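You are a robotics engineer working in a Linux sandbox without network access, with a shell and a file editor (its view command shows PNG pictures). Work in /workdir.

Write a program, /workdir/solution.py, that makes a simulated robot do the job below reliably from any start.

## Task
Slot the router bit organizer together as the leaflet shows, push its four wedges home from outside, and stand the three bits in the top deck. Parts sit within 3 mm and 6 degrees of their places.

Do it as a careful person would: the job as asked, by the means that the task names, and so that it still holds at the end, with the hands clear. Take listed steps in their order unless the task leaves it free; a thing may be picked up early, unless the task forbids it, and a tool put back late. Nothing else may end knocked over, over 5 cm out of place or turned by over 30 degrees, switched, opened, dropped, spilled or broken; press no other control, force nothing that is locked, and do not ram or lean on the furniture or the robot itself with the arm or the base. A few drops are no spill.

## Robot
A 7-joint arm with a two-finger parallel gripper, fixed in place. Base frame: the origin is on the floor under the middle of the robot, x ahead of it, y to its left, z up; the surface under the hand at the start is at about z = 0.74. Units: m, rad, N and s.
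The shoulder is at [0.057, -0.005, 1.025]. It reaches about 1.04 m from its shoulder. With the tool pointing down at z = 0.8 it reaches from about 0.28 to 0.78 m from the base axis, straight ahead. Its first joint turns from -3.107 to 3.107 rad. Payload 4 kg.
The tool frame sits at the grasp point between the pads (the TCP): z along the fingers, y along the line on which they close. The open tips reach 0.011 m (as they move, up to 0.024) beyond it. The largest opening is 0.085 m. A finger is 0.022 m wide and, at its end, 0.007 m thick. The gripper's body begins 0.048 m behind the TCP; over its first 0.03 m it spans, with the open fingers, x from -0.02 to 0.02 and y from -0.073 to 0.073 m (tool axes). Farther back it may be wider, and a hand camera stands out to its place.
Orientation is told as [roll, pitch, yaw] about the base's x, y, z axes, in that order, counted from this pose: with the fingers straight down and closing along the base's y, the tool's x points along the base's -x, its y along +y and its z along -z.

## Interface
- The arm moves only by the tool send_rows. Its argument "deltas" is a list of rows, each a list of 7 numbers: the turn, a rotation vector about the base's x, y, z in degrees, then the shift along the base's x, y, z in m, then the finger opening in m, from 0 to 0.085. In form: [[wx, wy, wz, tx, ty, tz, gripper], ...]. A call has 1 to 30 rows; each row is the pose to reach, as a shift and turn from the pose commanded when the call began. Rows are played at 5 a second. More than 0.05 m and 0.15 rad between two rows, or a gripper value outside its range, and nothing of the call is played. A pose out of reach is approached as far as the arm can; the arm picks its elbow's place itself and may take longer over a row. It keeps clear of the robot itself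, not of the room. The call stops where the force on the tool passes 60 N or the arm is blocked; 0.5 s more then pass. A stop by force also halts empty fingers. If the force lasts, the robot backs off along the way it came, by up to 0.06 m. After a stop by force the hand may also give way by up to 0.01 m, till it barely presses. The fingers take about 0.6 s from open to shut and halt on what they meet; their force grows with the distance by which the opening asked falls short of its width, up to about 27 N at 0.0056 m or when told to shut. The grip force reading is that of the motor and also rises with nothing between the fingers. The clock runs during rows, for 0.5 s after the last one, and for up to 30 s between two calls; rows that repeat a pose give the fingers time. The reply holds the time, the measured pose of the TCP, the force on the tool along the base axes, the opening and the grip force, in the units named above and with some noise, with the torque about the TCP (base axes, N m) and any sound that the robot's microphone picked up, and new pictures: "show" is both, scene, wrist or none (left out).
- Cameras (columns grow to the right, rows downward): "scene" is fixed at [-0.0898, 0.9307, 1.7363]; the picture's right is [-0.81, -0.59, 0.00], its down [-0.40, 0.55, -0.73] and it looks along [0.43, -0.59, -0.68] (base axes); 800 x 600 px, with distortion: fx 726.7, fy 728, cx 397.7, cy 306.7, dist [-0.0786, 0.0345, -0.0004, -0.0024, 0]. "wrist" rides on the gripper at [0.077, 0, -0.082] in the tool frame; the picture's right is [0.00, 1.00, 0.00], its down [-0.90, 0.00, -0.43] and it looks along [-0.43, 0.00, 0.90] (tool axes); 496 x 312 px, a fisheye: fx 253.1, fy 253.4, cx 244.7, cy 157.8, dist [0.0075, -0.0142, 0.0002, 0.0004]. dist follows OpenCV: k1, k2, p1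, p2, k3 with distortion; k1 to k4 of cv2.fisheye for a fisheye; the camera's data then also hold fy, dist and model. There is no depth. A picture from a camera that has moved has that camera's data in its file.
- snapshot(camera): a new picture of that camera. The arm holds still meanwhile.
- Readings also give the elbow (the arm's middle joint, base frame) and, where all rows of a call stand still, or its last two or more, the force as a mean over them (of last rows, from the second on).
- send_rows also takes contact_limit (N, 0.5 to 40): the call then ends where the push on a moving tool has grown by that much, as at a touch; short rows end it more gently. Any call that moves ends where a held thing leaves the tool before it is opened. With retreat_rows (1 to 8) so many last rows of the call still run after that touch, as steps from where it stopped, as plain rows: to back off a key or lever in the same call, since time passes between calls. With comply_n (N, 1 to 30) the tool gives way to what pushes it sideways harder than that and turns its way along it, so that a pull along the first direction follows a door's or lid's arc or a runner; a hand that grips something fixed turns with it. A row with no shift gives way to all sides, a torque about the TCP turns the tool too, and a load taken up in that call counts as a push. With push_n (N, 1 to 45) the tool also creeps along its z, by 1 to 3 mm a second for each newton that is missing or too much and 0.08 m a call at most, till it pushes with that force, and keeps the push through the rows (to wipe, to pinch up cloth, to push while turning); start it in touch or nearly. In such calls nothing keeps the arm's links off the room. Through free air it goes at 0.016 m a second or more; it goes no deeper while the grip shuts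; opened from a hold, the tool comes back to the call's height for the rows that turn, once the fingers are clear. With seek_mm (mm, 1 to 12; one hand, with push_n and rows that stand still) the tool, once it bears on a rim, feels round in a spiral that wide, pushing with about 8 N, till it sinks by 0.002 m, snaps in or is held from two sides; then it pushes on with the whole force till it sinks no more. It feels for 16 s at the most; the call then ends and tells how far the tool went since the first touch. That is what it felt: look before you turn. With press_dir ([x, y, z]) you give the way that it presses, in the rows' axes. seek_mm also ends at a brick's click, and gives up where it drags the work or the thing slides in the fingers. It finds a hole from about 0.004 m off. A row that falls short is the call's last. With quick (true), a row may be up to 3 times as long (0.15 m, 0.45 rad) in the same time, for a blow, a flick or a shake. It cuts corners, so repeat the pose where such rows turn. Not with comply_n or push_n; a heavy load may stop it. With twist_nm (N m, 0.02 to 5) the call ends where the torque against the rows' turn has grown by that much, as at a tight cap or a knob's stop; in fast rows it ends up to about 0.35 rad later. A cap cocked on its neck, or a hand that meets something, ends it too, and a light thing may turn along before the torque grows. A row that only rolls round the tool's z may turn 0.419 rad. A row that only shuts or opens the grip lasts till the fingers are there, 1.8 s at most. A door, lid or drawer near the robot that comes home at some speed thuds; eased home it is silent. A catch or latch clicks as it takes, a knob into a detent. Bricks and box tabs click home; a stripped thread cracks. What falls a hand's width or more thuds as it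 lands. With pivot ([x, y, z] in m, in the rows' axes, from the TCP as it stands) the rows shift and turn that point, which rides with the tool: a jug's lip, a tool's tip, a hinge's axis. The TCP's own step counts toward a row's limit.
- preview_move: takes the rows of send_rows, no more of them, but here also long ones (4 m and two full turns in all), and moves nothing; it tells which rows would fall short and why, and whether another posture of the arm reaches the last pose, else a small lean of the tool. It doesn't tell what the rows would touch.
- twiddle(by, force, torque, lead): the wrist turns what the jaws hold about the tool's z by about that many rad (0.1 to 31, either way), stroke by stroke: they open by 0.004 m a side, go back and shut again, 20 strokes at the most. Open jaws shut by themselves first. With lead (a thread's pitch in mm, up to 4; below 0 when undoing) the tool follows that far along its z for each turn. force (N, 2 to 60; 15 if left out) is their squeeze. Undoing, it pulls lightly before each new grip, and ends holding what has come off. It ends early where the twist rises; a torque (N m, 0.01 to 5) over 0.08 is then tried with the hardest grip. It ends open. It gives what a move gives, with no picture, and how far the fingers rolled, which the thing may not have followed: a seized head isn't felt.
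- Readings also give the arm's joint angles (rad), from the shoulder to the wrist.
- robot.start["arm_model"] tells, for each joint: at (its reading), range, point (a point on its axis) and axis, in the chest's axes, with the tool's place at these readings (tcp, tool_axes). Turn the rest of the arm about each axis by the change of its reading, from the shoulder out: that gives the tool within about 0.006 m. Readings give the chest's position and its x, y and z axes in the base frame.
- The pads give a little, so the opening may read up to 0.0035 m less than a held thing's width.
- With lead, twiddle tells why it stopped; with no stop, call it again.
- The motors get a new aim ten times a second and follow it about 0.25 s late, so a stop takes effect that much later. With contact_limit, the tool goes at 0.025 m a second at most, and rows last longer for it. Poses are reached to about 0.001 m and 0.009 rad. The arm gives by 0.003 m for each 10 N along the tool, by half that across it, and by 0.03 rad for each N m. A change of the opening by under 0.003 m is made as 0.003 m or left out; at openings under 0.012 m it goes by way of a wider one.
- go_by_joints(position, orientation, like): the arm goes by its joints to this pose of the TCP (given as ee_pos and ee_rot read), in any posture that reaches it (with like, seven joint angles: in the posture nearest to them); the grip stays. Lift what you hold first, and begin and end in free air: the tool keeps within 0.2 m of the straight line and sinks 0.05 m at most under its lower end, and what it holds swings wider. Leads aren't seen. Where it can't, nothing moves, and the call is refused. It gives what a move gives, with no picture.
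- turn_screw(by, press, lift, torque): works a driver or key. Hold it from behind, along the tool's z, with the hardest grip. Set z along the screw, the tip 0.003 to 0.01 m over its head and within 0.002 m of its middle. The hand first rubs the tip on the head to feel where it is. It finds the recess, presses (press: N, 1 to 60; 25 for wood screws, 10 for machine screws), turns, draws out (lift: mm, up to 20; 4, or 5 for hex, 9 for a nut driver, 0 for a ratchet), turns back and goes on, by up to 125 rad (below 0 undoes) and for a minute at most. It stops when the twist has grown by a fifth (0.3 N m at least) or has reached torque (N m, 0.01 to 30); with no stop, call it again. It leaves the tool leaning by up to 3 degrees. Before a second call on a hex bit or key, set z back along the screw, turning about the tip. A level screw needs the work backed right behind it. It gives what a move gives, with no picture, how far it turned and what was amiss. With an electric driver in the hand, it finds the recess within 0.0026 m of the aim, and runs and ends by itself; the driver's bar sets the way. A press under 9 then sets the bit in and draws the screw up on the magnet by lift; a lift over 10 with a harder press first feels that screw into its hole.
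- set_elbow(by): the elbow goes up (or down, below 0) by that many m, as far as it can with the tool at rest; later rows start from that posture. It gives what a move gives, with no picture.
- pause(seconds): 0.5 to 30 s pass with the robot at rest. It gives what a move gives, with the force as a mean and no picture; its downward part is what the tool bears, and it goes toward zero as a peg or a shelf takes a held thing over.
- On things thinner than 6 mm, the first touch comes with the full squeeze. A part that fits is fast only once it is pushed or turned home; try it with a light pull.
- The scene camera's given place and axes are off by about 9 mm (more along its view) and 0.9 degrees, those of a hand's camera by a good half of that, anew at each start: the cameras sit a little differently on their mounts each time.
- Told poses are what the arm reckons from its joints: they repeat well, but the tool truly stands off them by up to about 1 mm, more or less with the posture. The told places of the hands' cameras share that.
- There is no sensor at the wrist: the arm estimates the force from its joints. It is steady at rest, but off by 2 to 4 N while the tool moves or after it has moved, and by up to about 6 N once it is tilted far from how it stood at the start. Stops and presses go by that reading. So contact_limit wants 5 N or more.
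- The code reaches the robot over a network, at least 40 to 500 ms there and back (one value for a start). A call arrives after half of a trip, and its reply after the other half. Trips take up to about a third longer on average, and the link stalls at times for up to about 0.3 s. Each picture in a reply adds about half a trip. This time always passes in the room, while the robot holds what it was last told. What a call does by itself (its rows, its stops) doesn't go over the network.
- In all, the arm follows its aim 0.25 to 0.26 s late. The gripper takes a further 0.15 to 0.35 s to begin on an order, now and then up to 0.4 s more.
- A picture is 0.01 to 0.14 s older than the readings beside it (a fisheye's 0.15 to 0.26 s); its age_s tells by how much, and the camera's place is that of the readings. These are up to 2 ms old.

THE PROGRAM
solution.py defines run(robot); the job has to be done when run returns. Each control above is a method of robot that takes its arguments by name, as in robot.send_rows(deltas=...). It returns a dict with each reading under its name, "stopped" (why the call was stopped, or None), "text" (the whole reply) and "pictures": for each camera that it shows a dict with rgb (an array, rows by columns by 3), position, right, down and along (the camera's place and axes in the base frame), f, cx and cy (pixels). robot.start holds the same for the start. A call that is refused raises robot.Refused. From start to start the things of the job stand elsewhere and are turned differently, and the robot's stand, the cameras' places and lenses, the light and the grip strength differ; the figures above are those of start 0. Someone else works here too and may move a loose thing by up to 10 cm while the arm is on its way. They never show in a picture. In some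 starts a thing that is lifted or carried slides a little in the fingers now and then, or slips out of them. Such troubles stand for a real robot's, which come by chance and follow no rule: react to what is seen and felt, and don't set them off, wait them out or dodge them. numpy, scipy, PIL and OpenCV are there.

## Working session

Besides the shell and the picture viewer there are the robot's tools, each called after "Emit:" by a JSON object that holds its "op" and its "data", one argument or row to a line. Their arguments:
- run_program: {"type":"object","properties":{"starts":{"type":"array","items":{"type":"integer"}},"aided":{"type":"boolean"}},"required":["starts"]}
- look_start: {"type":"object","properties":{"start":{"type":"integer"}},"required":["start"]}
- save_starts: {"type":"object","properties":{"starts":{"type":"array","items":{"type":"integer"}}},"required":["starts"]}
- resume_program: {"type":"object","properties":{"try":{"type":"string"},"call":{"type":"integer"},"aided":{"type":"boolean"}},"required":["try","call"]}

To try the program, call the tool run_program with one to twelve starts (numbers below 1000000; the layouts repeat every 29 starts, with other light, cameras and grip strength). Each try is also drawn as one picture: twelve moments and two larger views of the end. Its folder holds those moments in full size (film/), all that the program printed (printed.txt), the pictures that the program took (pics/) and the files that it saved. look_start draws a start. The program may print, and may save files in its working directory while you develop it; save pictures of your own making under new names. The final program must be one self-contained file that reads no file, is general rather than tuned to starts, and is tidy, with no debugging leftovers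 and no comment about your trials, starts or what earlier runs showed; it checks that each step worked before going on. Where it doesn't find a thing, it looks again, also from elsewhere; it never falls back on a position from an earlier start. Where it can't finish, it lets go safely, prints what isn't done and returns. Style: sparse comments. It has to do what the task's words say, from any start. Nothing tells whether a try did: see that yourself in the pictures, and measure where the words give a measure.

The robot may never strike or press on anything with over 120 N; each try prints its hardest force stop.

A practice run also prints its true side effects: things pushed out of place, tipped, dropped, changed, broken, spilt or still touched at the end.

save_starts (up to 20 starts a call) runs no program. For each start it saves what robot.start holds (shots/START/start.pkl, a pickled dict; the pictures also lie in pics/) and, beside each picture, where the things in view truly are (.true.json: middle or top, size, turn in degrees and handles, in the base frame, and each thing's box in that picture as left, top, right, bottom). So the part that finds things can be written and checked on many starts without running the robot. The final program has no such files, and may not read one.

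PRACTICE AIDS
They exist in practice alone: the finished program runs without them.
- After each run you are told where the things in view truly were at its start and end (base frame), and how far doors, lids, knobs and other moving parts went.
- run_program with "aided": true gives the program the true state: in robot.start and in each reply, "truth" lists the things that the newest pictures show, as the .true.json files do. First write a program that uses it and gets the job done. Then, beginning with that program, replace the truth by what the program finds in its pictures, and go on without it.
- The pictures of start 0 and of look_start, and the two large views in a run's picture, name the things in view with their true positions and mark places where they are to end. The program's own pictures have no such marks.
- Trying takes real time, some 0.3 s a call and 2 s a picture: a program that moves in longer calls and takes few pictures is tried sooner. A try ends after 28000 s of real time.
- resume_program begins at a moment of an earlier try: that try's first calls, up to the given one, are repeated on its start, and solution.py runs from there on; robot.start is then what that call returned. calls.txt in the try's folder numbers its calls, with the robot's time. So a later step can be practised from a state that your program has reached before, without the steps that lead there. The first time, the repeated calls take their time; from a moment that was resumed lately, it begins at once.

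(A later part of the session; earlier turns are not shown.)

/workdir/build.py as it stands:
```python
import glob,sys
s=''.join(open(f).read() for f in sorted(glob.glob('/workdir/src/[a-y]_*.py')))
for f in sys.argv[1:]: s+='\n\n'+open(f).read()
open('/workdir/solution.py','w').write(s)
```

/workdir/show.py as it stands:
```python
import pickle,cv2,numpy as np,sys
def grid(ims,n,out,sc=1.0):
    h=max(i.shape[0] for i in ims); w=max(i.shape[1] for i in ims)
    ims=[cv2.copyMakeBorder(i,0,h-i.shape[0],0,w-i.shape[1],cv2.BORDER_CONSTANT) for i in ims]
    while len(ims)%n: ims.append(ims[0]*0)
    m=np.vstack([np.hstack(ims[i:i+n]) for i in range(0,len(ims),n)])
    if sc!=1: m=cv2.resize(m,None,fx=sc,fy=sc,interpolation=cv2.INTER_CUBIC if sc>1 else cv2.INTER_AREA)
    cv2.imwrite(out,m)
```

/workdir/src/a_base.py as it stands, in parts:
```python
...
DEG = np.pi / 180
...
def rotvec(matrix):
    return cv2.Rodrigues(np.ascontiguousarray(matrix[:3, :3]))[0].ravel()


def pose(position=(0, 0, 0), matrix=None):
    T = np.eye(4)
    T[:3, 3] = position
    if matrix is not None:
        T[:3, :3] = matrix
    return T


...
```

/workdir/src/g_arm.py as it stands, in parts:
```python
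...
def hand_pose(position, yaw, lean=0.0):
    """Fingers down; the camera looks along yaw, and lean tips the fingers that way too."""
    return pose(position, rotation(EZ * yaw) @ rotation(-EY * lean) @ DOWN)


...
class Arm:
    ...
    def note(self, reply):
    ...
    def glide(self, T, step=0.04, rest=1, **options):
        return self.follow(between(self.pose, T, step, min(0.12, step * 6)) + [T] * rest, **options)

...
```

```bash
cd /workdir; ls runs; cat runs/*_start1/printed.txt; grep -h -E "real|fine" runs/*_start{8,15}/printed.txt
```

```text
002_start1
004_start0
005_start0
006_start1
006_start13
006_start15
006_start17
006_start2
006_start20
006_start25
006_start26
006_start3
006_start4
006_start6
006_start8
[ -4.99 107.22]
sweep 3.6 None [-0.2  -0.05 -0.05 -0.    0.01  0.01] [-0.31  0.46 -0.28  1.34 -0.14  1.39  1.69]
sweep 6.5 None [-0.15  0.34  0.27  0.    0.01 -0.01] [-0.04  0.48 -0.4   1.33 -0.08  1.38  1.64]
jump 8.7 None [ 0.59 -0.44  0.37  0.12  0.13 -0.01] [ 0.19  0.44 -0.03  1.34 -0.25  1.41  1.78]
sweep 11.7 None [-0.52  0.33 -0.35 -0.09 -0.1  -0.08] [ 0.44  0.45 -0.18  1.34 -0.18  1.39  1.72]
sweep 14.6 None [-0.27 -0.04 -0.07 -0.05 -0.1   0.18] [ 0.72  0.46 -0.29  1.34 -0.14  1.39  1.68]
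sweep 17.6 None [ 0.22 -0.36 -0.15  0.02  0.01 -0.06] [ 0.98  0.48 -0.43  1.33 -0.07  1.38  1.63]
jump 19.8 None [-0.07 -0.13  0.29  0.1   0.13  0.05] [ 1.22  0.44 -0.03  1.34 -0.25  1.41  1.78]
sweep 22.7 None [ 0.23  0.06  0.17  0.02 -0.27 -0.08] [ 1.49  0.45 -0.15  1.34 -0.19  1.4   1.73]
cal 27.8 None [-0.33  0.49 -0.06  0.07  0.24  0.15] [ 0.83  0.61  0.1   1.51 -0.35  1.12  1.99]
cal 32.5 None [ 0.1  -0.03 -0.2  -0.15 -0.2  -0.23] [ 1.28  0.81  0.59  1.18 -0.38  1.44  0.28]
cal 37.2 None [ 0.1   0.58 -0.04 -0.05 -0.1   0.19] [ 1.84  0.84  1.14  1.54 -0.53  1.19 -1.25]
fine 39.4 None [-0.37 -0.48 -0.48 -0.02 -0.1   0.08] [ 1.84  0.84  1.14  1.53 -0.53  1.19 -1.25]
fine 40.8 None [ 0.64  0.64  0.41  0.21  0.18 -0.14] [ 1.84  0.84  1.14  1.54 -0.52  1.18 -1.24]
fine 42.2 None [-0.09 -0.45  0.42  0.21  0.18 -0.14] [ 1.84  0.84  1.14  1.54 -0.53  1.18 -1.25]
fine 43.6 None [-0.78  0.18 -0.07 -0.18 -0.16  0.24] [ 1.84  0.84  1.14  1.53 -0.53  1.19 -1.25]
real 31.80513572692871
fine 25.8 None [ 0.41 -0.28 -0.27  0.04 -0.1  -0.16] [ 1.69  0.74  0.73  1.43 -0.23  1.14 -1.5 ]
fine 27.0 None [-0.23  0.4   0.49 -0.22 -0.1   0.39] [ 1.69  0.74  0.73  1.43 -0.23  1.14 -1.51]
fine 27.9 None [-0.48 -0.65 -0.82 -0.07  0.41 -0.16] [ 1.7   0.74  0.73  1.42 -0.22  1.14 -1.51]
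fine 28.9 None [ 0.75  0.54  0.65 -0.1  -0.1  -0.05] [ 1.69  0.73  0.73  1.44 -0.23  1.13 -1.5 ]
real 31.825295209884644
fine 36.0 None [ 0.34 -0.48  0.33 -0.26 -0.1   0.12] [ 1.7   0.83  1.04  1.47 -0.46  1.19 -1.31]
fine 37.2 None [-0.11  0.28 -0.62  0.3   0.18 -0.27] [ 1.71  0.82  1.04  1.48 -0.46  1.18 -1.31]
fine 38.3 None [-0.35  0.06  0.15  0.11  0.18  0.23] [ 1.71  0.83  1.04  1.48 -0.46  1.18 -1.32]
fine 39.5 None [ 0.4  -0.48  0.14 -0.26 -0.1   0.12] [ 1.7   0.83  1.04  1.47 -0.46  1.19 -1.31]
real 30.529132843017578
```

```bash
cd /workdir; cat > ex4.py <<'E'
def run(robot):
    np.set_printoptions(precision=2,suppress=True,linewidth=150)
    a=Arm(robot); f=open('out.txt','w')
    T=hand_pose((.5,.05,.9),-1.5); a.glide(T,rest=2)
    print(a.joints,a.reply['clock'],file=f); a.note(robot.set_elbow(by=.2)); print(a.joints,a.reply['clock'],a.reply['text'][-200:],file=f)
    ref=a.pose.copy(); cmd=np.zeros(6)
    def go(d,rest=1,**k):
        nonlocal cmd
        d=np.array(d,float); a.note(robot.send_rows(deltas=[[*d[3:],*(d[:3]*1e-3),.085]]*(1+rest),**k)); cmd=cmd+d
        return np.r_[(a.pose[:3,3]-ref[:3,3])*1e3,rotvec(a.pose[:3,:3]@ref[:3,:3].T)/DEG]-cmd
    for name,d,k in (('zero',[0]*6,{}),('z.1',[0,0,.1,0,0,0],{}),('z.3',[0,0,.3,0,0,0],{}),('x.6',[.6,0,0,0,0,0],{}),('z1',[0,0,1,0,0,0],{}),('z5',[0,0,5,0,0,0],{}),('z20',[0,0,20,0,0,0],{}),('z5c',[0,0,5,0,0,0],dict(contact_limit=8)),('z5comply',[0,0,5,0,0,0],dict(comply_n=5)),('r.1',[0,0,0,0,0,.1],{}),('r.3',[0,0,0,0,0,.3],{}),('r2',[0,0,0,0,0,2],{})):
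        E=np.array([go(np.array(d)*(-1)**i,**k) for i in range(12)])
        print(name,'mean',E.mean(0),'sd',E.std(0),'alt',(E[::2].mean(0)-E[1::2].mean(0))/2,file=f)
        if name in('z.3','z5'): print(E[:6],file=f)
    f.close()
E
python3 build.py ex4.py
```

```text
(no output)
```

Emit:
{"op": "run_program", "data": {
  "starts": [0],
  "aided": true
}}

```text
start 0: the program ran to its end; ended at 148 s after 146 calls; force stops 0; side effects: none; picture: runs/007_start0/film.png
truly, at the start (base frame, m): organizer floor middle [0.528, 0.263, 0.748], turned 9.0 degrees; stepped cheek middle [0.541, 0.395, 0.798], turned -90.0 degrees; stepped cheek middle [0.541, 0.455, 0.798], turned -90.0 degrees; notched rail middle [0.5, 0.547, 0.758], turned -32.0 degrees; drilled deck middle [0.41, -0.22, 0.746], turned -90.0 degrees; locking wedge middle [0.653, 0.003, 0.751], turned -178.0 degrees; locking wedge middle [0.586, -0.276, 0.75], turned 43.0 degrees; drilled deck middle [0.49, -0.161, 0.746], turned -81.0 degrees; locking wedge middle [0.678, 0.124, 0.75], turned -113.0 degrees; locking wedge middle [0.575, -0.138, 0.75], turned 117.0 degrees; red router bit middle [0.668, -0.323, 0.762], turned 22.0 degrees; yellow router bit middle [0.813, -0.158, 0.765], turned 155.0 degrees; blue router bit middle [0.423, -0.024, 0.766], turned -157.0 degrees; leaflet middle [0.831, 0.168, 0.873], turned -86.0 degrees
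truly, at the end (base frame, m): organizer floor middle [0.528, 0.263, 0.748], turned 9.0 degrees; stepped cheek middle [0.541, 0.395, 0.798], turned -90.0 degrees; stepped cheek middle [0.541, 0.455, 0.798], turned -90.0 degrees; notched rail middle [0.5, 0.547, 0.758], turned -32.0 degrees; drilled deck middle [0.41, -0.22, 0.746], turned -90.0 degrees; locking wedge middle [0.653, 0.003, 0.751], turned -178.0 degrees; locking wedge middle [0.586, -0.276, 0.75], turned 43.0 degrees; drilled deck middle [0.49, -0.161, 0.746], turned -81.0 degrees; locking wedge middle [0.678, 0.124, 0.75], turned -113.0 degrees; locking wedge middle [0.575, -0.138, 0.75], turned 117.0 degrees; red router bit middle [0.668, -0.323, 0.762], turned 22.0 degrees; yellow router bit middle [0.813, -0.158, 0.765], turned 155.0 degrees; blue router bit middle [0.423, -0.024, 0.766], turned -157.0 degrees; leaflet middle [0.831, 0.168, 0.873], turned -86.0 degrees
```

```bash
cd /workdir; cat runs/007*/out.txt
```

```text
[-0.33  0.57 -0.66  1.73  0.41  0.98  1.16] 3.6
[-0.07  0.49 -0.25  1.74  0.14  0.93  1.4 ] 5.3 929, 1.4]
elbow: [0.256, -0.0189, 1.3971]
out of reach, approached as far as the arm can: row 1
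chest position: [0.0001, 0.0001, 1.0249]
chest axes: [[1.0, 0.0, 0.0], [0.0, 1.0, 0.0], [0.0, 0.0, 1.0]]
zero mean [0.08 0.2  0.   0.   0.   0.  ] sd [0.04 0.   0.   0.   0.   0.  ] alt [0. 0. 0. 0. 0. 0.]
z.1 mean [ 0.08  0.2  -0.05  0.    0.    0.  ] sd [0.04 0.   0.05 0.   0.   0.  ] alt [-0.02  0.   -0.05  0.    0.    0.  ]
z.3 mean [ 0.08  0.2  -0.15  0.    0.    0.  ] sd [0.04 0.   0.15 0.   0.   0.  ] alt [ 0.    0.   -0.15  0.    0.    0.  ]
[[ 0.1  0.2 -0.3  0.   0.   0. ]
 [ 0.   0.2  0.   0.   0.   0. ]
 [ 0.1  0.2 -0.3  0.   0.   0. ]
 [ 0.1  0.2  0.   0.   0.   0. ]
 [ 0.1  0.2 -0.3  0.   0.   0. ]
 [ 0.1  0.2  0.   0.   0.   0. ]]
x.6 mean [-0.21  0.35  0.11  0.    0.    0.  ] sd [0.31 0.2  0.03 0.   0.   0.  ] alt [-0.21 -0.07  0.01  0.    0.    0.  ]
z1 mean [ 0.23  0.33  0.3   0.   -0.06 -0.  ] sd [0.17 0.15 0.17 0.   0.06 0.  ] alt [ 0.08 -0.06  0.08  0.   -0.06 -0.  ]
z5 mean [ 0.42  0.08  0.1   0.   -0.05 -0.  ] sd [0.21 0.16 0.27 0.   0.06 0.  ] alt [ 0.02  0.03  0.12  0.   -0.05 -0.  ]
[[ 0.4   0.1   0.    0.    0.    0.  ]
 [ 0.8   0.1   0.1   0.    0.    0.  ]
 [ 0.5   0.    0.2   0.01 -0.11 -0.  ]
 [ 0.5   0.    0.1   0.    0.    0.  ]
 [ 0.4   0.   -0.3   0.01 -0.11 -0.  ]
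 [ 0.   -0.3   0.2   0.    0.    0.  ]]
z20 mean [ 0.28  0.37  0.14  0.   -0.05 -0.  ] sd [0.19 0.4  0.41 0.   0.06 0.  ] alt [-0.03 -0.08  0.18  0.   -0.05 -0.  ]
z5c mean [ 0.08  0.43  0.13  0.   -0.06 -0.  ] sd [0.25 0.2  0.34 0.   0.06 0.  ] alt [ 0.08  0.1   0.05  0.   -0.06 -0.  ]
z5comply mean [ 0.25  0.53  0.02  0.   -0.06 -0.  ] sd [0.29 0.2  0.28 0.   0.06 0.  ] alt [ 0.1   0.05  0.18  0.   -0.06 -0.  ]
r.1 mean [ 0.45  0.61  0.02  0.    0.   -0.05] sd [0.05 0.03 0.04 0.   0.   0.05] alt [ 0.03  0.01  0.01  0.    0.   -0.05]
r.3 mean [ 0.45  0.65  0.04  0.    0.   -0.15] sd [0.05 0.05 0.05 0.   0.   0.15] alt [-0.02  0.   -0.01  0.    0.   -0.15]
r2 mean [ 0.23  0.3   0.21  0.   -0.05 -0.15] sd [0.31 0.54 0.13 0.02 0.04 0.15] alt [ 0.05 -0.08  0.02  0.   -0.   -0.07]
```

```bash
cd /workdir && ls && cat src/a_base.py src/b_shapes.py src/c_camera.py
```

```text
build.py
cal0.npy
cal0.py
cal0b.npy
dev.py
ex2.py
ex3.py
ex4.py
geo.py
k0.py
m1.py
mont.py
pics
r1.py
runs
sheet.py
shots
show.py
solution.py
src
start0
tr.py
v
import itertools

import cv2
import numpy as np
from scipy import ndimage
from scipy.spatial import cKDTree

MM = 1e-3
DEG = np.pi / 180
EX, EY, EZ = np.eye(3)


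# ---------------------------------------------------------------- poses

def rotation(vector):
    return cv2.Rodrigues(np.array(vector, float))[0]


def rotvec(matrix):
    return cv2.Rodrigues(np.ascontiguousarray(matrix[:3, :3]))[0].ravel()


def pose(position=(0, 0, 0), matrix=None):
    T = np.eye(4)
    T[:3, 3] = position
    if matrix is not None:
        T[:3, :3] = matrix
    return T


def turn(axis, angle):
    return pose(matrix=rotation(np.asarray(axis) * angle))


def shift(x=0.0, y=0.0, z=0.0):
    return pose((x, y, z))


def flat(x, y, z, yaw):
    return pose((x, y, z), rotation(EZ * yaw))


def inverse(T):
    return pose(-T[:3, :3].T @ T[:3, 3], T[:3, :3].T)


def apply(T, points):
    return np.asarray(points) @ T[:3, :3].T + T[:3, 3]


def twist(six):
    return pose(six[:3], rotation(six[3:6]))


def untwist(T):
    return np.r_[T[:3, 3], rotvec(T)]


def heading(T):
    return np.arctan2(T[1, 0], T[0, 0])


def wrap(angle):
    return (angle + np.pi) % (2 * np.pi) - np.pi


def unit(v):
    return v / (np.linalg.norm(v, axis=-1, keepdims=True) + 1e-12)


def apart(A, B):
    """Distance and angle between two poses."""
    six = untwist(inverse(A) @ B)
    return np.linalg.norm(six[:3]), np.linalg.norm(six[3:])


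# ---------------------------------------------------------------- shapes

def rectangle(x, y, width, height, radius=0.0):
    """Counter-clockwise outline."""
    points = []
    for k, (sx, sy) in enumerate([(1, 1), (-1, 1), (-1, -1), (1, -1)]):
        cx, cy = x + sx * (width / 2 - radius), y + sy * (height / 2 - radius)
        for a in (np.linspace(0, 90, 5) if radius else [0]):
            points.append((cx + radius * np.cos((90 * k + a) * DEG), cy + radius * np.sin((90 * k + a) * DEG)))
    return points


def circle(x, y, radius):
    return [(x + radius * np.cos(a), y + radius * np.sin(a)) for a in np.arange(12) * 30 * DEG]


class Prism:
    """An outline with holes (mm) in two of a part's axes, extruded along the third."""
    CELL = 0.25 * MM

    def __init__(self, outline, holes, axes, low, high, spacing=3.0):
        self.axes = list(axes)
        rings = [np.array(outline, float) * MM] + [np.array(h, float)[::-1] * MM for h in holes]
        self.low = np.r_[rings[0].min(0), low * MM]
        self.high = np.r_[rings[0].max(0), high * MM]
        size = ((self.high - self.low)[:2] / self.CELL).astype(int) + 2
        self.solid = np.zeros(size[::-1], np.uint8)
        for k, ring in enumerate(rings):
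            corners = np.round((ring - self.low[:2]) / self.CELL * 16).astype(np.int32)
            cv2.fillPoly(self.solid, [corners], int(k == 0), shift=4)
        self.solid = cv2.erode(self.solid, np.ones((3, 3), np.uint8), borderValue=0).astype(bool)
        self.rings = rings
        back = np.argsort(self.axes)
        self.points, self.tangents, self.normals, self.others = (
            np.array(column)[:, back] for column in zip(*self._edges(spacing * MM)))
        self.corners = np.array(list(itertools.product(*zip(self.low, self.high))))[:, back]

    def _edges(self, spacing):
        def along(length):
            n = max(1, int(round(length / spacing)))
            margin = min(0.5, 1.5 * MM / length)
            return np.linspace(margin, 1 - margin, n) if n > 1 else [0.5]

        low, high = self.low[2], self.high[2]
        for ring in self.rings:
            steps = np.roll(ring, -1, 0) - ring
            outward = np.c_[unit(steps)[:, ::-1] * [1, -1], np.zeros(len(ring))]
            for k, step in enumerate(steps):
                for t in along(np.linalg.norm(step)):
                    for level, face in ((low, -EZ), (high, EZ)):
                        yield np.r_[ring[k] + t * step, level], np.r_[unit(step), 0], face, outward[k]
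                if outward[k] @ outward[k - 1] < 0.7:
                    for t in along(high - low):
                        yield np.r_[ring[k], low + t * (high - low)], EZ, outward[k], outward[k - 1]

    def edges(self, eye):
        sight = eye - self.points
        seen = ((sight * self.normals).sum(1) > 0) | ((sight * self.others).sum(1) > 0)
        return self.points[seen], self.tangents[seen], np.nonzero(seen)[0]

    def _inside(self, q):
        cell = np.round((q[..., :2] - self.low[:2]) / self.CELL).astype(int)
        rows, columns = self.solid.shape
        return self.solid[cell[..., 1].clip(0, rows - 1), cell[..., 0].clip(0, columns - 1)]

    def hides(self, points, eye):
        a = points[:, self.axes]
        d = eye[self.axes] - a
        d[np.abs(d) < 1e-9] = 1e-9
        skin = 0.1 * MM
        t0, t1 = (self.low + skin - a) / d, (self.high - skin - a) / d
        enter = np.maximum(np.minimum(t0, t1).max(1), 0.4 * MM / np.linalg.norm(d, axis=1))
        leave = np.minimum(np.maximum(t0, t1).min(1), 1)
        hit = enter < leave
        if hit.any():
            t = enter[hit, None] + (leave - enter)[hit, None] * np.linspace(0, 1, 20) ** 1.5
            hit[hit] = self._inside(a[hit, None] + t[..., None] * d[hit, None]).any(1)
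        return hit


def block(x, y, z):
    return Prism([(x[0], y[0]), (x[1], y[0]), (x[1], y[1]), (x[0], y[1])], [], (0, 1, 2), *z, spacing=6.0)


class Turned:
    """A solid of revolution about z, from (radius, height) pairs in mm, rising."""

    def __init__(self, profile):
        self.profile = np.array(profile, float) * MM
        reach = self.profile[:, 0].max()
        self.corners = np.array(list(itertools.product((-reach, reach), (-reach, reach), self.profile[[0, -1], 1])))

    def edges(self, eye):
        points, tangents = [], []
        away, toward = np.hypot(*eye[:2]) + 1e-9, np.arctan2(eye[1], eye[0])
        steps = np.diff(self.profile, axis=0)
        normals = unit(steps)[:, ::-1] * [1, -1]
        for (r0, z0), (dr, dz), (nr, nz) in zip(self.profile, steps, normals):
            n = max(1, int(np.hypot(dr, dz) / (2 * MM)))
            for t in (np.arange(n) + 0.5) / n:
                r, z = r0 + t * dr, z0 + t * dz
                grazing = (r - nz * (eye[2] - z) / nr) / away if abs(nr) > 0.05 else 2
                if abs(grazing) < 0.9:
                    for a in toward + np.arccos(grazing) * np.array([1, -1]):
                        points.append((r * np.cos(a), r * np.sin(a), z))
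                        tangents.append(unit(np.array([dr * np.cos(a), dr * np.sin(a), dz])))
        for (r, z), before, after in zip(self.profile[1:], normals, normals[1:]):
            for a in np.linspace(0, 2 * np.pi, max(12, int(r * 2500)), endpoint=False):
                facing = [nr * (away * np.cos(a - toward) - r) + nz * (eye[2] - z) > 0 for nr, nz in (before, after)]
                if facing[0] != facing[1] or (facing[0] and before @ after < 0.5):
                    points.append((r * np.cos(a), r * np.sin(a), z))
                    tangents.append((-np.sin(a), np.cos(a), 0))
        return np.reshape(points, (-1, 3)), np.reshape(tangents, (-1, 3)), np.arange(len(points))

    def hides(self, points, eye):
        steps = np.geomspace(1.0, 60, 24)[None, :, None] * MM
        q = points[:, None] + steps * unit(eye - points)[:, None]
        radius = np.interp(q[..., 2], self.profile[:, 1], self.profile[:, 0], left=0, right=0)
        return (np.hypot(q[..., 0], q[..., 1]) < radius - 0.3 * MM).any(1)


# ---------------------------------------------------------------- pictures

class View:
    """One picture with its camera; `mount` is the shared correction of the camera's told pose."""

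    def __init__(self, picture, mount):
        self.rgb = np.asarray(picture['rgb'])
        u, _, vt = np.linalg.svd(np.array([picture[k] for k in ('right', 'down', 'along')], float).T)
        self.told = pose(picture['position'], u @ vt)
        self.focal = np.array([picture['f'], picture.get('fy', picture['f'])], float)
        self.centre = np.array([picture['cx'], picture['cy']], float)
        self.dist = np.r_[picture.get('dist', []), np.zeros(5)][:5]
        self.fisheye = picture.get('model') == 'fisheye'
        self.mount = mount
        self.hand = None
        self.covers = []
        self.smooth = cv2.GaussianBlur(self.rgb.astype(np.float32), (0, 0), 0.6)

    @property
    def pose(self):
        return self.told @ twist(self.mount)

    def pixels(self, q):
        """Pixels of points given in the camera's frame."""
        k = self.dist
        if self.fisheye:
            r = np.hypot(q[..., 0], q[..., 1]) + 1e-12
            t = np.arctan2(r, q[..., 2])
            t2 = np.minimum(t * t, 2.0)
            m = q[..., :2] * (t * (1 + t2 * (k[0] + t2 * (k[1] + t2 * (k[2] + t2 * k[3])))) / r)[..., None]
        else:
            x, y = np.moveaxis(q[..., :2] / np.maximum(q[..., 2:], 1e-3), -1, 0).clip(-1.5, 1.5)
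            r2 = x * x + y * y
            d = 1 + r2 * (k[0] + r2 * (k[1] + r2 * k[4]))
            m = np.stack([x * d + 2 * k[2] * x * y + k[3] * (r2 + 2 * x * x),
                          y * d + k[2] * (r2 + 2 * y * y) + 2 * k[3] * x * y], -1)
        return m * self.focal + self.centre

    def project(self, points):
        return self.pixels(apply(inverse(self.pose), points))

    def rays(self, uv):
        def lift(m):
            if not self.fisheye:
                return unit(np.concatenate([m, np.ones_like(m[..., :1])], -1))
            t = np.linalg.norm(m, axis=-1, keepdims=True)
            return np.concatenate([unit(m) * np.sin(t), np.cos(t)], -1)

        uv = np.asarray(uv, float)
        m = (uv - self.centre) / self.focal
        for _ in range(5):
            m = m + (uv - self.pixels(lift(m))) / self.focal
        return lift(m) @ self.pose[:3, :3].T

    def on_level(self, uv, z):
        eye, d = self.pose[:3, 3], self.rays(uv)
        return eye + d * ((z - eye[2]) / np.minimum(d[..., 2:], -1e-3))

    def within(self, uv, margin=3):
        size = np.array(self.rgb.shape[1::-1])
        inside = ((uv >= margin) & (uv < size - 1 - margin)).all(-1)
        return inside & (np.linalg.norm((uv - self.centre) / self.focal, axis=-1) < 1.0)

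    def sample(self, uv, image=None):
        image = self.smooth if image is None else image
        grid = uv.reshape(len(uv), -1, 2).astype(np.float32)
        values = cv2.remap(image, grid, None, cv2.INTER_LINEAR, borderMode=cv2.BORDER_REPLICATE)
        return values.reshape(uv.shape[:-1] + image.shape[2:])
```

```bash
cd /workdir && cat src/d_fit.py src/g_arm.py dev.py build.py
```

```text
# ---------------------------------------------------------------- fitting shapes to edges

class Body:
    def __init__(self, kind, solids, T=None):
        self.kind, self.solids = kind, solids
        self.pose = np.eye(4) if T is None else T
        corners = np.vstack([s.corners for s in solids])
        self.low, self.high = corners.min(0), corners.max(0)

    @property
    def middle(self):
        return apply(self.pose, (self.low + self.high) / 2)

    @property
    def radius(self):
        return np.linalg.norm(self.high - self.low) / 2

    def at(self, T):
        return Body(self.kind, self.solids, T)

    def hides(self, points, eye):
        sight = unit(points - eye)
        near = np.linalg.norm(np.cross(sight, self.middle - eye), axis=1) < self.radius
        hit = np.zeros(len(points), bool)
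        if near.any():
            back = inverse(self.pose)
            local, eye = apply(back, points[near]), apply(back, eye)
            hit[near] = np.any([s.hides(local, eye) for s in self.solids], 0)
        return hit


def unhidden(view, points, others):
    seen = view.within(view.project(points))
    eye = view.pose[:3, 3]
    for other in [*others, *view.covers]:
        if seen.any():
            seen[seen] = ~other.hides(points[seen], eye)
    return seen


def outline(body, view, others=()):
    """The body's visible edge points (own frame), their pixels and the edges' normals in the picture."""
    eye = apply(inverse(body.pose), view.pose[:3, 3])
    points, tangents, _ = (np.concatenate(c) for c in zip(*[s.edges(eye) for s in body.solids]))
    seen = unhidden(view, apply(body.pose, points), [body] + [o for o in others if o is not body])
    points, tangents = points[seen], tangents[seen]
    uv = view.project(apply(body.pose, points))
    along = view.project(apply(body.pose, points + tangents * MM)) - uv
    length = np.linalg.norm(along, axis=1)
    keep = length > 0.3 * np.median(length) if len(length) else length > 0
    return points[keep], uv[keep], unit(along[keep])[:, ::-1] * [1, -1]


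def room_between(uv, normals):
    """For each edge point, how far off the next parallel edge runs (px)."""
    _, near = cKDTree(uv).query(uv, min(14, len(uv)))
    offset = uv[near] - uv[:, None]
    across = np.abs((offset * normals[:, None]).sum(-1))
    parallel = np.abs((normals[near] * normals[:, None]).sum(-1)) > 0.9
    beside = (np.linalg.norm(offset, axis=-1) ** 2 - across ** 2 < 16) & (across > 0.4)
    return np.where(parallel & beside, across, 20).min(1)


def edge_profiles(view, uv, normals, reach):
    """Strength of the picture's edges along each normal, and their step in brightness."""
    offsets = np.arange(-reach - 1, reach + 1.01, 0.5)
    line = uv[:, None] + offsets[None, :, None] * normals[:, None]
    side = normals[:, None, ::-1] * [1, -1]
    colour = sum(view.sample(line + side * s) for s in (-1, 0, 1)) / 3
    slope = colour[:, 2:] - colour[:, :-2]
    light = slope.mean(-1)
    strength = np.sqrt(light ** 2 + 3 * ((slope - light[..., None]) ** 2).sum(-1))
    return offsets[1:-1], strength, light


def find_edges(view, uv, normals, reach):
    offsets, strength, light = edge_profiles(view, uv, normals, reach)
    mid = strength[:, 1:-1]
    peak = (mid >= strength[:, :-2]) & (mid > strength[:, 2:]) & (mid > 2.0)
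    score = np.where(peak, np.sqrt(mid) * np.exp(-0.5 * (offsets[1:-1] / (0.7 * reach)) ** 2), 0)
    k, rows = score.argmax(1) + 1, np.arange(len(uv))
    a, b, c = strength[rows, k - 1], strength[rows, k], strength[rows, k + 1]
    offset = offsets[k] + 0.25 * (a - c) / np.minimum(a - 2 * b + c, -1e-6)
    found = score.max(1) > 0
    return np.where(found, offset, 0), np.where(found, b, 0), light[rows, k]


def pixel_slopes(view, q, normals):
    """Change of the pixel along its normal with the point q (camera frame)."""
    here = view.pixels(q)
    return np.stack([((view.pixels(q + e * 1e-5) - here) * normals).sum(1) / 1e-5 for e in np.eye(3)], 1)


class Fit:
    """Moves bodies, and on request the cameras' mount, until their edges lie on those in the views.

    `spreads` holds each body's prior standard deviations (own frame: shifts, then turns).
    """
    SHAKE = np.r_[[0.25 * MM] * 3, [0.03 * DEG] * 3, 0.4]

    def __init__(self, bodies, spreads, views, others=(), mount_weight=None, reaches=(5, 3, 2, 1.5), shake=1.0):
        self.bodies, self.views, self.others = bodies, views, [*bodies, *others]
        self.first = [b.pose.copy() for b in bodies]
        self.mount = views[0].mount
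        self.first_mount = self.mount.copy()
        self.shaken = np.zeros((len(views), 7))
        self.calibrating = mount_weight is not None
        n = 6 * len(bodies)
        self.prior = np.diag(np.r_[np.ravel(spreads), np.full(6, 1e-7),
                                   np.tile(self.SHAKE * np.r_[[shake] * 6, 1], len(views))] ** -2.0)
        if self.calibrating:
            self.prior[n:n + 6, n:n + 6] = mount_weight
        for reach in reaches:
            self._measure(reach)
            for k in range(3):
                self._step(max(0.5, reach / (2.0 + k)))
        self._judge()

    def _camera(self, j):
        return self.views[j].pose @ twist(self.shaken[j])

    def _measure(self, reach):
        self.marks = []
        for (i, body), (j, view) in itertools.product(enumerate(self.bodies), enumerate(self.views)):
            points, uv, normals = outline(body, view, self.others)
            if len(points) < 6:
                continue
            uv = view.pixels(apply(inverse(self._camera(j)) @ body.pose, points))
            offset, strength, light = find_edges(view, uv, normals, reach)
            room = room_between(uv, normals)
            noise = np.sqrt(0.3 ** 2 + (2.5 / (strength + 1e-3)) ** 2 + np.where(room < 4.5, room / 2.5, 0) ** 2)
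            # Neighbouring points of one edge share their errors.
            noise = noise * max(1.0, (len(points) / 25) ** 0.35)
            self.marks.append((i, j, points, uv + offset[:, None] * normals, normals, noise, strength,
                               np.tanh(light / 30)))

    def _misses(self, mark):
        i, j, points, target, normals, _, _, glare = mark
        seat = inverse(self._camera(j)) @ self.bodies[i].pose
        q = apply(seat, points)
        return ((self.views[j].pixels(q) - target) * normals).sum(1) - glare * self.shaken[j, 6], q, seat

    def _step(self, tolerance):
        n = 6 * len(self.bodies)
        state = np.r_[np.ravel([untwist(inverse(T) @ b.pose) for T, b in zip(self.first, self.bodies)]),
                      self.mount - self.first_mount, self.shaken.ravel()]
        H, g = self.prior.copy(), self.prior @ state
        for mark in self.marks:
            i, j, points, _, normals, noise, _, glare = mark
            miss, q, seat = self._misses(mark)
            slope = pixel_slopes(self.views[j], q, normals)
            own = slope @ seat[:3, :3]
            camera = -np.c_[slope, np.cross(q, slope)]
            J = np.c_[own, np.cross(points, own), camera, camera, -glare]
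            weight = (1 + (miss / tolerance) ** 2) ** -2 / noise ** 2
            index = np.r_[6 * i:6 * i + 6, n:n + 6, n + 6 + 7 * j:n + 13 + 7 * j]
            H[np.ix_(index, index)] += J.T @ (J * weight[:, None])
            g[index] += J.T @ (miss * weight)
        scale = np.diag(H) ** -0.5
        self.covariance = np.linalg.inv(H * np.outer(scale, scale)) * np.outer(scale, scale)
        change = -self.covariance @ g
        for i, body in enumerate(self.bodies):
            body.pose = body.pose @ twist(change[6 * i:6 * i + 6])
        if self.calibrating:
            self.mount += change[n:n + 6]
        self.shaken += change[n + 6:].reshape(-1, 7)

    def _judge(self):
        """Per body and view: how many edge points were in sight, and how many lie on a clear edge."""
        self.sighted = np.zeros((len(self.bodies), len(self.views)))
        self.matched = self.sighted.copy()
        for mark in self.marks:
            miss = self._misses(mark)[0]
            self.sighted[mark[:2]] = len(miss)
            self.matched[mark[:2]] = ((np.abs(miss) < 1.0) & (mark[6] > 3.5)).sum()
        self.support = self.matched.sum(1) / np.maximum(self.sighted.sum(1), 1)
        n = 6 * len(self.bodies)
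        self.errors = np.sqrt(np.diag(self.covariance)[:n]).reshape(-1, 6)
        self.mount_weight = np.linalg.inv(self.covariance[n:n + 6, n:n + 6])


# ---------------------------------------------------------------- arm

DOWN = np.diag([-1.0, 1.0, -1.0])
SHOULDER = np.array([0.06, 0.0, 1.025])
UPPER_ARM, FOREARM, WRIST = 0.4208, 0.3143, 0.3095
JOINT_LIMITS = np.array([3.05, 2.19, 3.05, 2.53, 3.05, 2.04, 3.05])
OPEN = 0.085
LENS = np.array([0.077, 0.0, -0.082])


def hand_pose(position, yaw, lean=0.0):
    """Fingers down; the camera looks along yaw, and lean tips the fingers that way too."""
    return pose(position, rotation(EZ * yaw) @ rotation(-EY * lean) @ DOWN)


def euler(T):
    R = T[:3, :3] @ DOWN
    return [np.arctan2(R[2, 1], R[2, 2]), -np.arcsin(np.clip(R[2, 0], -1, 1)), np.arctan2(R[1, 0], R[0, 0])]


def posture(T):
    """Elbow-up joint angles for a hand pose and their least room to a limit; below 0 it's out of reach."""
    w = T[:3, 3] - WRIST * T[:3, 2] - SHOULDER
    span = np.linalg.norm(w)
    bend = np.arccos(np.clip((span ** 2 - UPPER_ARM ** 2 - FOREARM ** 2) / (2 * UPPER_ARM * FOREARM), -1, 1))
    q1 = np.arctan2(w[1], w[0])
    q2 = np.arccos(w[2] / span) - np.arctan2(FOREARM * np.sin(bend), UPPER_ARM + FOREARM * np.cos(bend))
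    M = (rotation(EZ * q1) @ rotation(EY * (q2 + bend))).T @ T[:3, :3] * [-1, -1, 1]
    q = np.array([q1, q2, 0, bend, -np.arctan2(M[1, 2], M[0, 2]), np.arccos(np.clip(M[2, 2], -1, 1)),
                  -np.arctan2(M[2, 1], -M[2, 0])])
    stretch = (UPPER_ARM + FOREARM - span) * 10
    return q, min((JOINT_LIMITS - np.abs(q)).min(), stretch, q[5] - 0.15, 1.9 - abs(q[4]))


def forward(q):
    T = pose(SHOULDER) @ turn(EZ, q[0]) @ turn(EY, q[1]) @ turn(EZ, -q[2]) @ shift(z=UPPER_ARM) @ turn(EY, q[3])
    return T @ turn(EZ, -q[4]) @ shift(z=FOREARM) @ turn(EY, q[5]) @ turn(EZ, np.pi - q[6]) @ shift(z=WRIST)


def between(A, B, step=0.04, swing=0.12):
    """Poses along the straight way from A to B, without A."""
    move, spin = B[:3, 3] - A[:3, 3], rotvec(B[:3, :3] @ A[:3, :3].T)
    n = int(max(1, np.ceil(np.linalg.norm(move) / step), np.ceil(np.linalg.norm(spin) / swing)))
    return [pose(A[:3, 3] + move * t, rotation(spin * t) @ A[:3, :3]) for t in np.arange(1, n + 1) / n]


def polar(T, roll):
    """A hand pose as azimuth, radius, height, tilt (2) and spin, with the spin nearest to that wrist roll."""
    x, y = T[:2, 3] - SHOULDER[:2]
    azimuth = np.arctan2(y, x)
    R = rotation(-EZ * azimuth) @ T[:3, :3] @ DOWN
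    tilt = unit(np.cross(EZ, R[:, 2])) * np.arccos(np.clip(R[2, 2], -1, 1))
    spin = roll + wrap(heading(rotation(-tilt) @ R) + np.pi - roll)
    return np.array([azimuth, np.hypot(x, y), T[2, 3], tilt[0], tilt[1], spin])


def unpolar(c):
    R = rotation(EZ * c[0]) @ rotation([c[3], c[4], 0]) @ rotation(EZ * (c[5] - np.pi)) @ DOWN
    return pose((SHOULDER[0] + c[1] * np.cos(c[0]), c[1] * np.sin(c[0]), c[2]), R)


def sweep(a, b):
    """Row poses from one polar pose to another."""
    marks = [unpolar(a + (b - a) * t) for t in np.linspace(0, 1, 9)]
    length, angle = np.max([apart(A, B) for A, B in zip(marks, marks[1:])], 0) * 8
    n = int(np.ceil(max(length / 0.045, angle / 0.135)))
    return [unpolar(a + (b - a) * k / n) for k in range(1, n + 1)]


class Arm:
    def __init__(self, robot):
        self.robot = robot
        self.grip = OPEN
        self.note(robot.start)

    def note(self, reply):
        self.reply = reply
        roll, pitch, yaw = reply['ee_rot']
        self.pose = pose(reply['ee_pos'], rotation(EZ * yaw) @ rotation(EY * pitch) @ rotation(EX * roll) @ DOWN)
        self.joints = np.array(reply['joint angles'])
        self.force = np.array(reply['force'])
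        self.opening = reply['opening']
        self.stopped = reply['stopped']

    def follow(self, poses, **options):
        """Play poses as rows; False if the arm was stopped on the way."""
        for first in range(0, len(poses), 30):
            rows = [[*(rotvec(T[:3, :3] @ self.pose[:3, :3].T) / DEG), *(T[:3, 3] - self.pose[:3, 3]), self.grip]
                    for T in poses[first:first + 30]]
            self.note(self.robot.send_rows(deltas=np.round(rows, 6).tolist(), **options))
            if self.stopped:
                return False
        return True

    def glide(self, T, step=0.04, rest=1, **options):
        return self.follow(between(self.pose, T, step, min(0.12, step * 6)) + [T] * rest, **options)

    def jump(self, T):
        self.note(self.robot.go_by_joints(position=T[:3, 3].tolist(), orientation=[float(a) for a in euler(T)],
                                          like=posture(T)[0].tolist()))

    def fingers(self, opening, rows=3):
        self.grip = float(np.clip(opening, 0, OPEN))
        self.follow([self.pose] * rows)
import glob,pickle,json,sys,time
for f in sorted(glob.glob('/workdir/src/[a-y]_*.py')): exec(compile(open(f).read(),f,'exec'))
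from show import grid
np.set_printoptions(precision=4,suppress=True,linewidth=160)
def overlay(view,bodies,others=(),sc=2,crop=True,pad=14):
    im=cv2.resize(view.rgb[:,:,::-1],None,fx=sc,fy=sc,interpolation=cv2.INTER_CUBIC); al=[]
    for b in bodies:
        P,uv,n=outline(b,view,[*bodies,*others]); al.append(uv)
        for u in uv: cv2.circle(im,tuple(np.round(((u+.5)*sc-.5)*16).astype(int)),10,(255,0,255),-1,cv2.LINE_AA,4)
    al=np.vstack(al)
    if crop and len(al):
        a=np.maximum(al.min(0)-pad,0)*sc; b=(al.max(0)+pad)*sc; im=im[int(a[1]):int(b[1]),int(a[0]):int(b[0])]
    return im[::-1,::-1].copy() if view.fisheye else im
def six(v): return np.round(np.r_[np.array(v[:3])*1e3,np.array(v[3:6])/DEG],2)
from geo import gridded
def rect(v,T,xr,yr,res,step=.01):
    xs=np.arange(xr[0],xr[1],res); ys=np.arange(yr[1],yr[0],-res); P=apply(T,np.stack(np.broadcast_arrays(xs[None],ys[:,None],0.),-1)); uv=v.project(P).astype(np.float32)
    im=cv2.remap(v.rgb,uv,None,cv2.INTER_CUBIC)
    return gridded(im,xr,yr,res,step) if step else im[:,:,::-1].copy()
import glob,sys
s=''.join(open(f).read() for f in sorted(glob.glob('/workdir/src/[a-y]_*.py')))
for f in sys.argv[1:]: s+='\n\n'+open(f).read()
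open('/workdir/solution.py','w').write(s)
```

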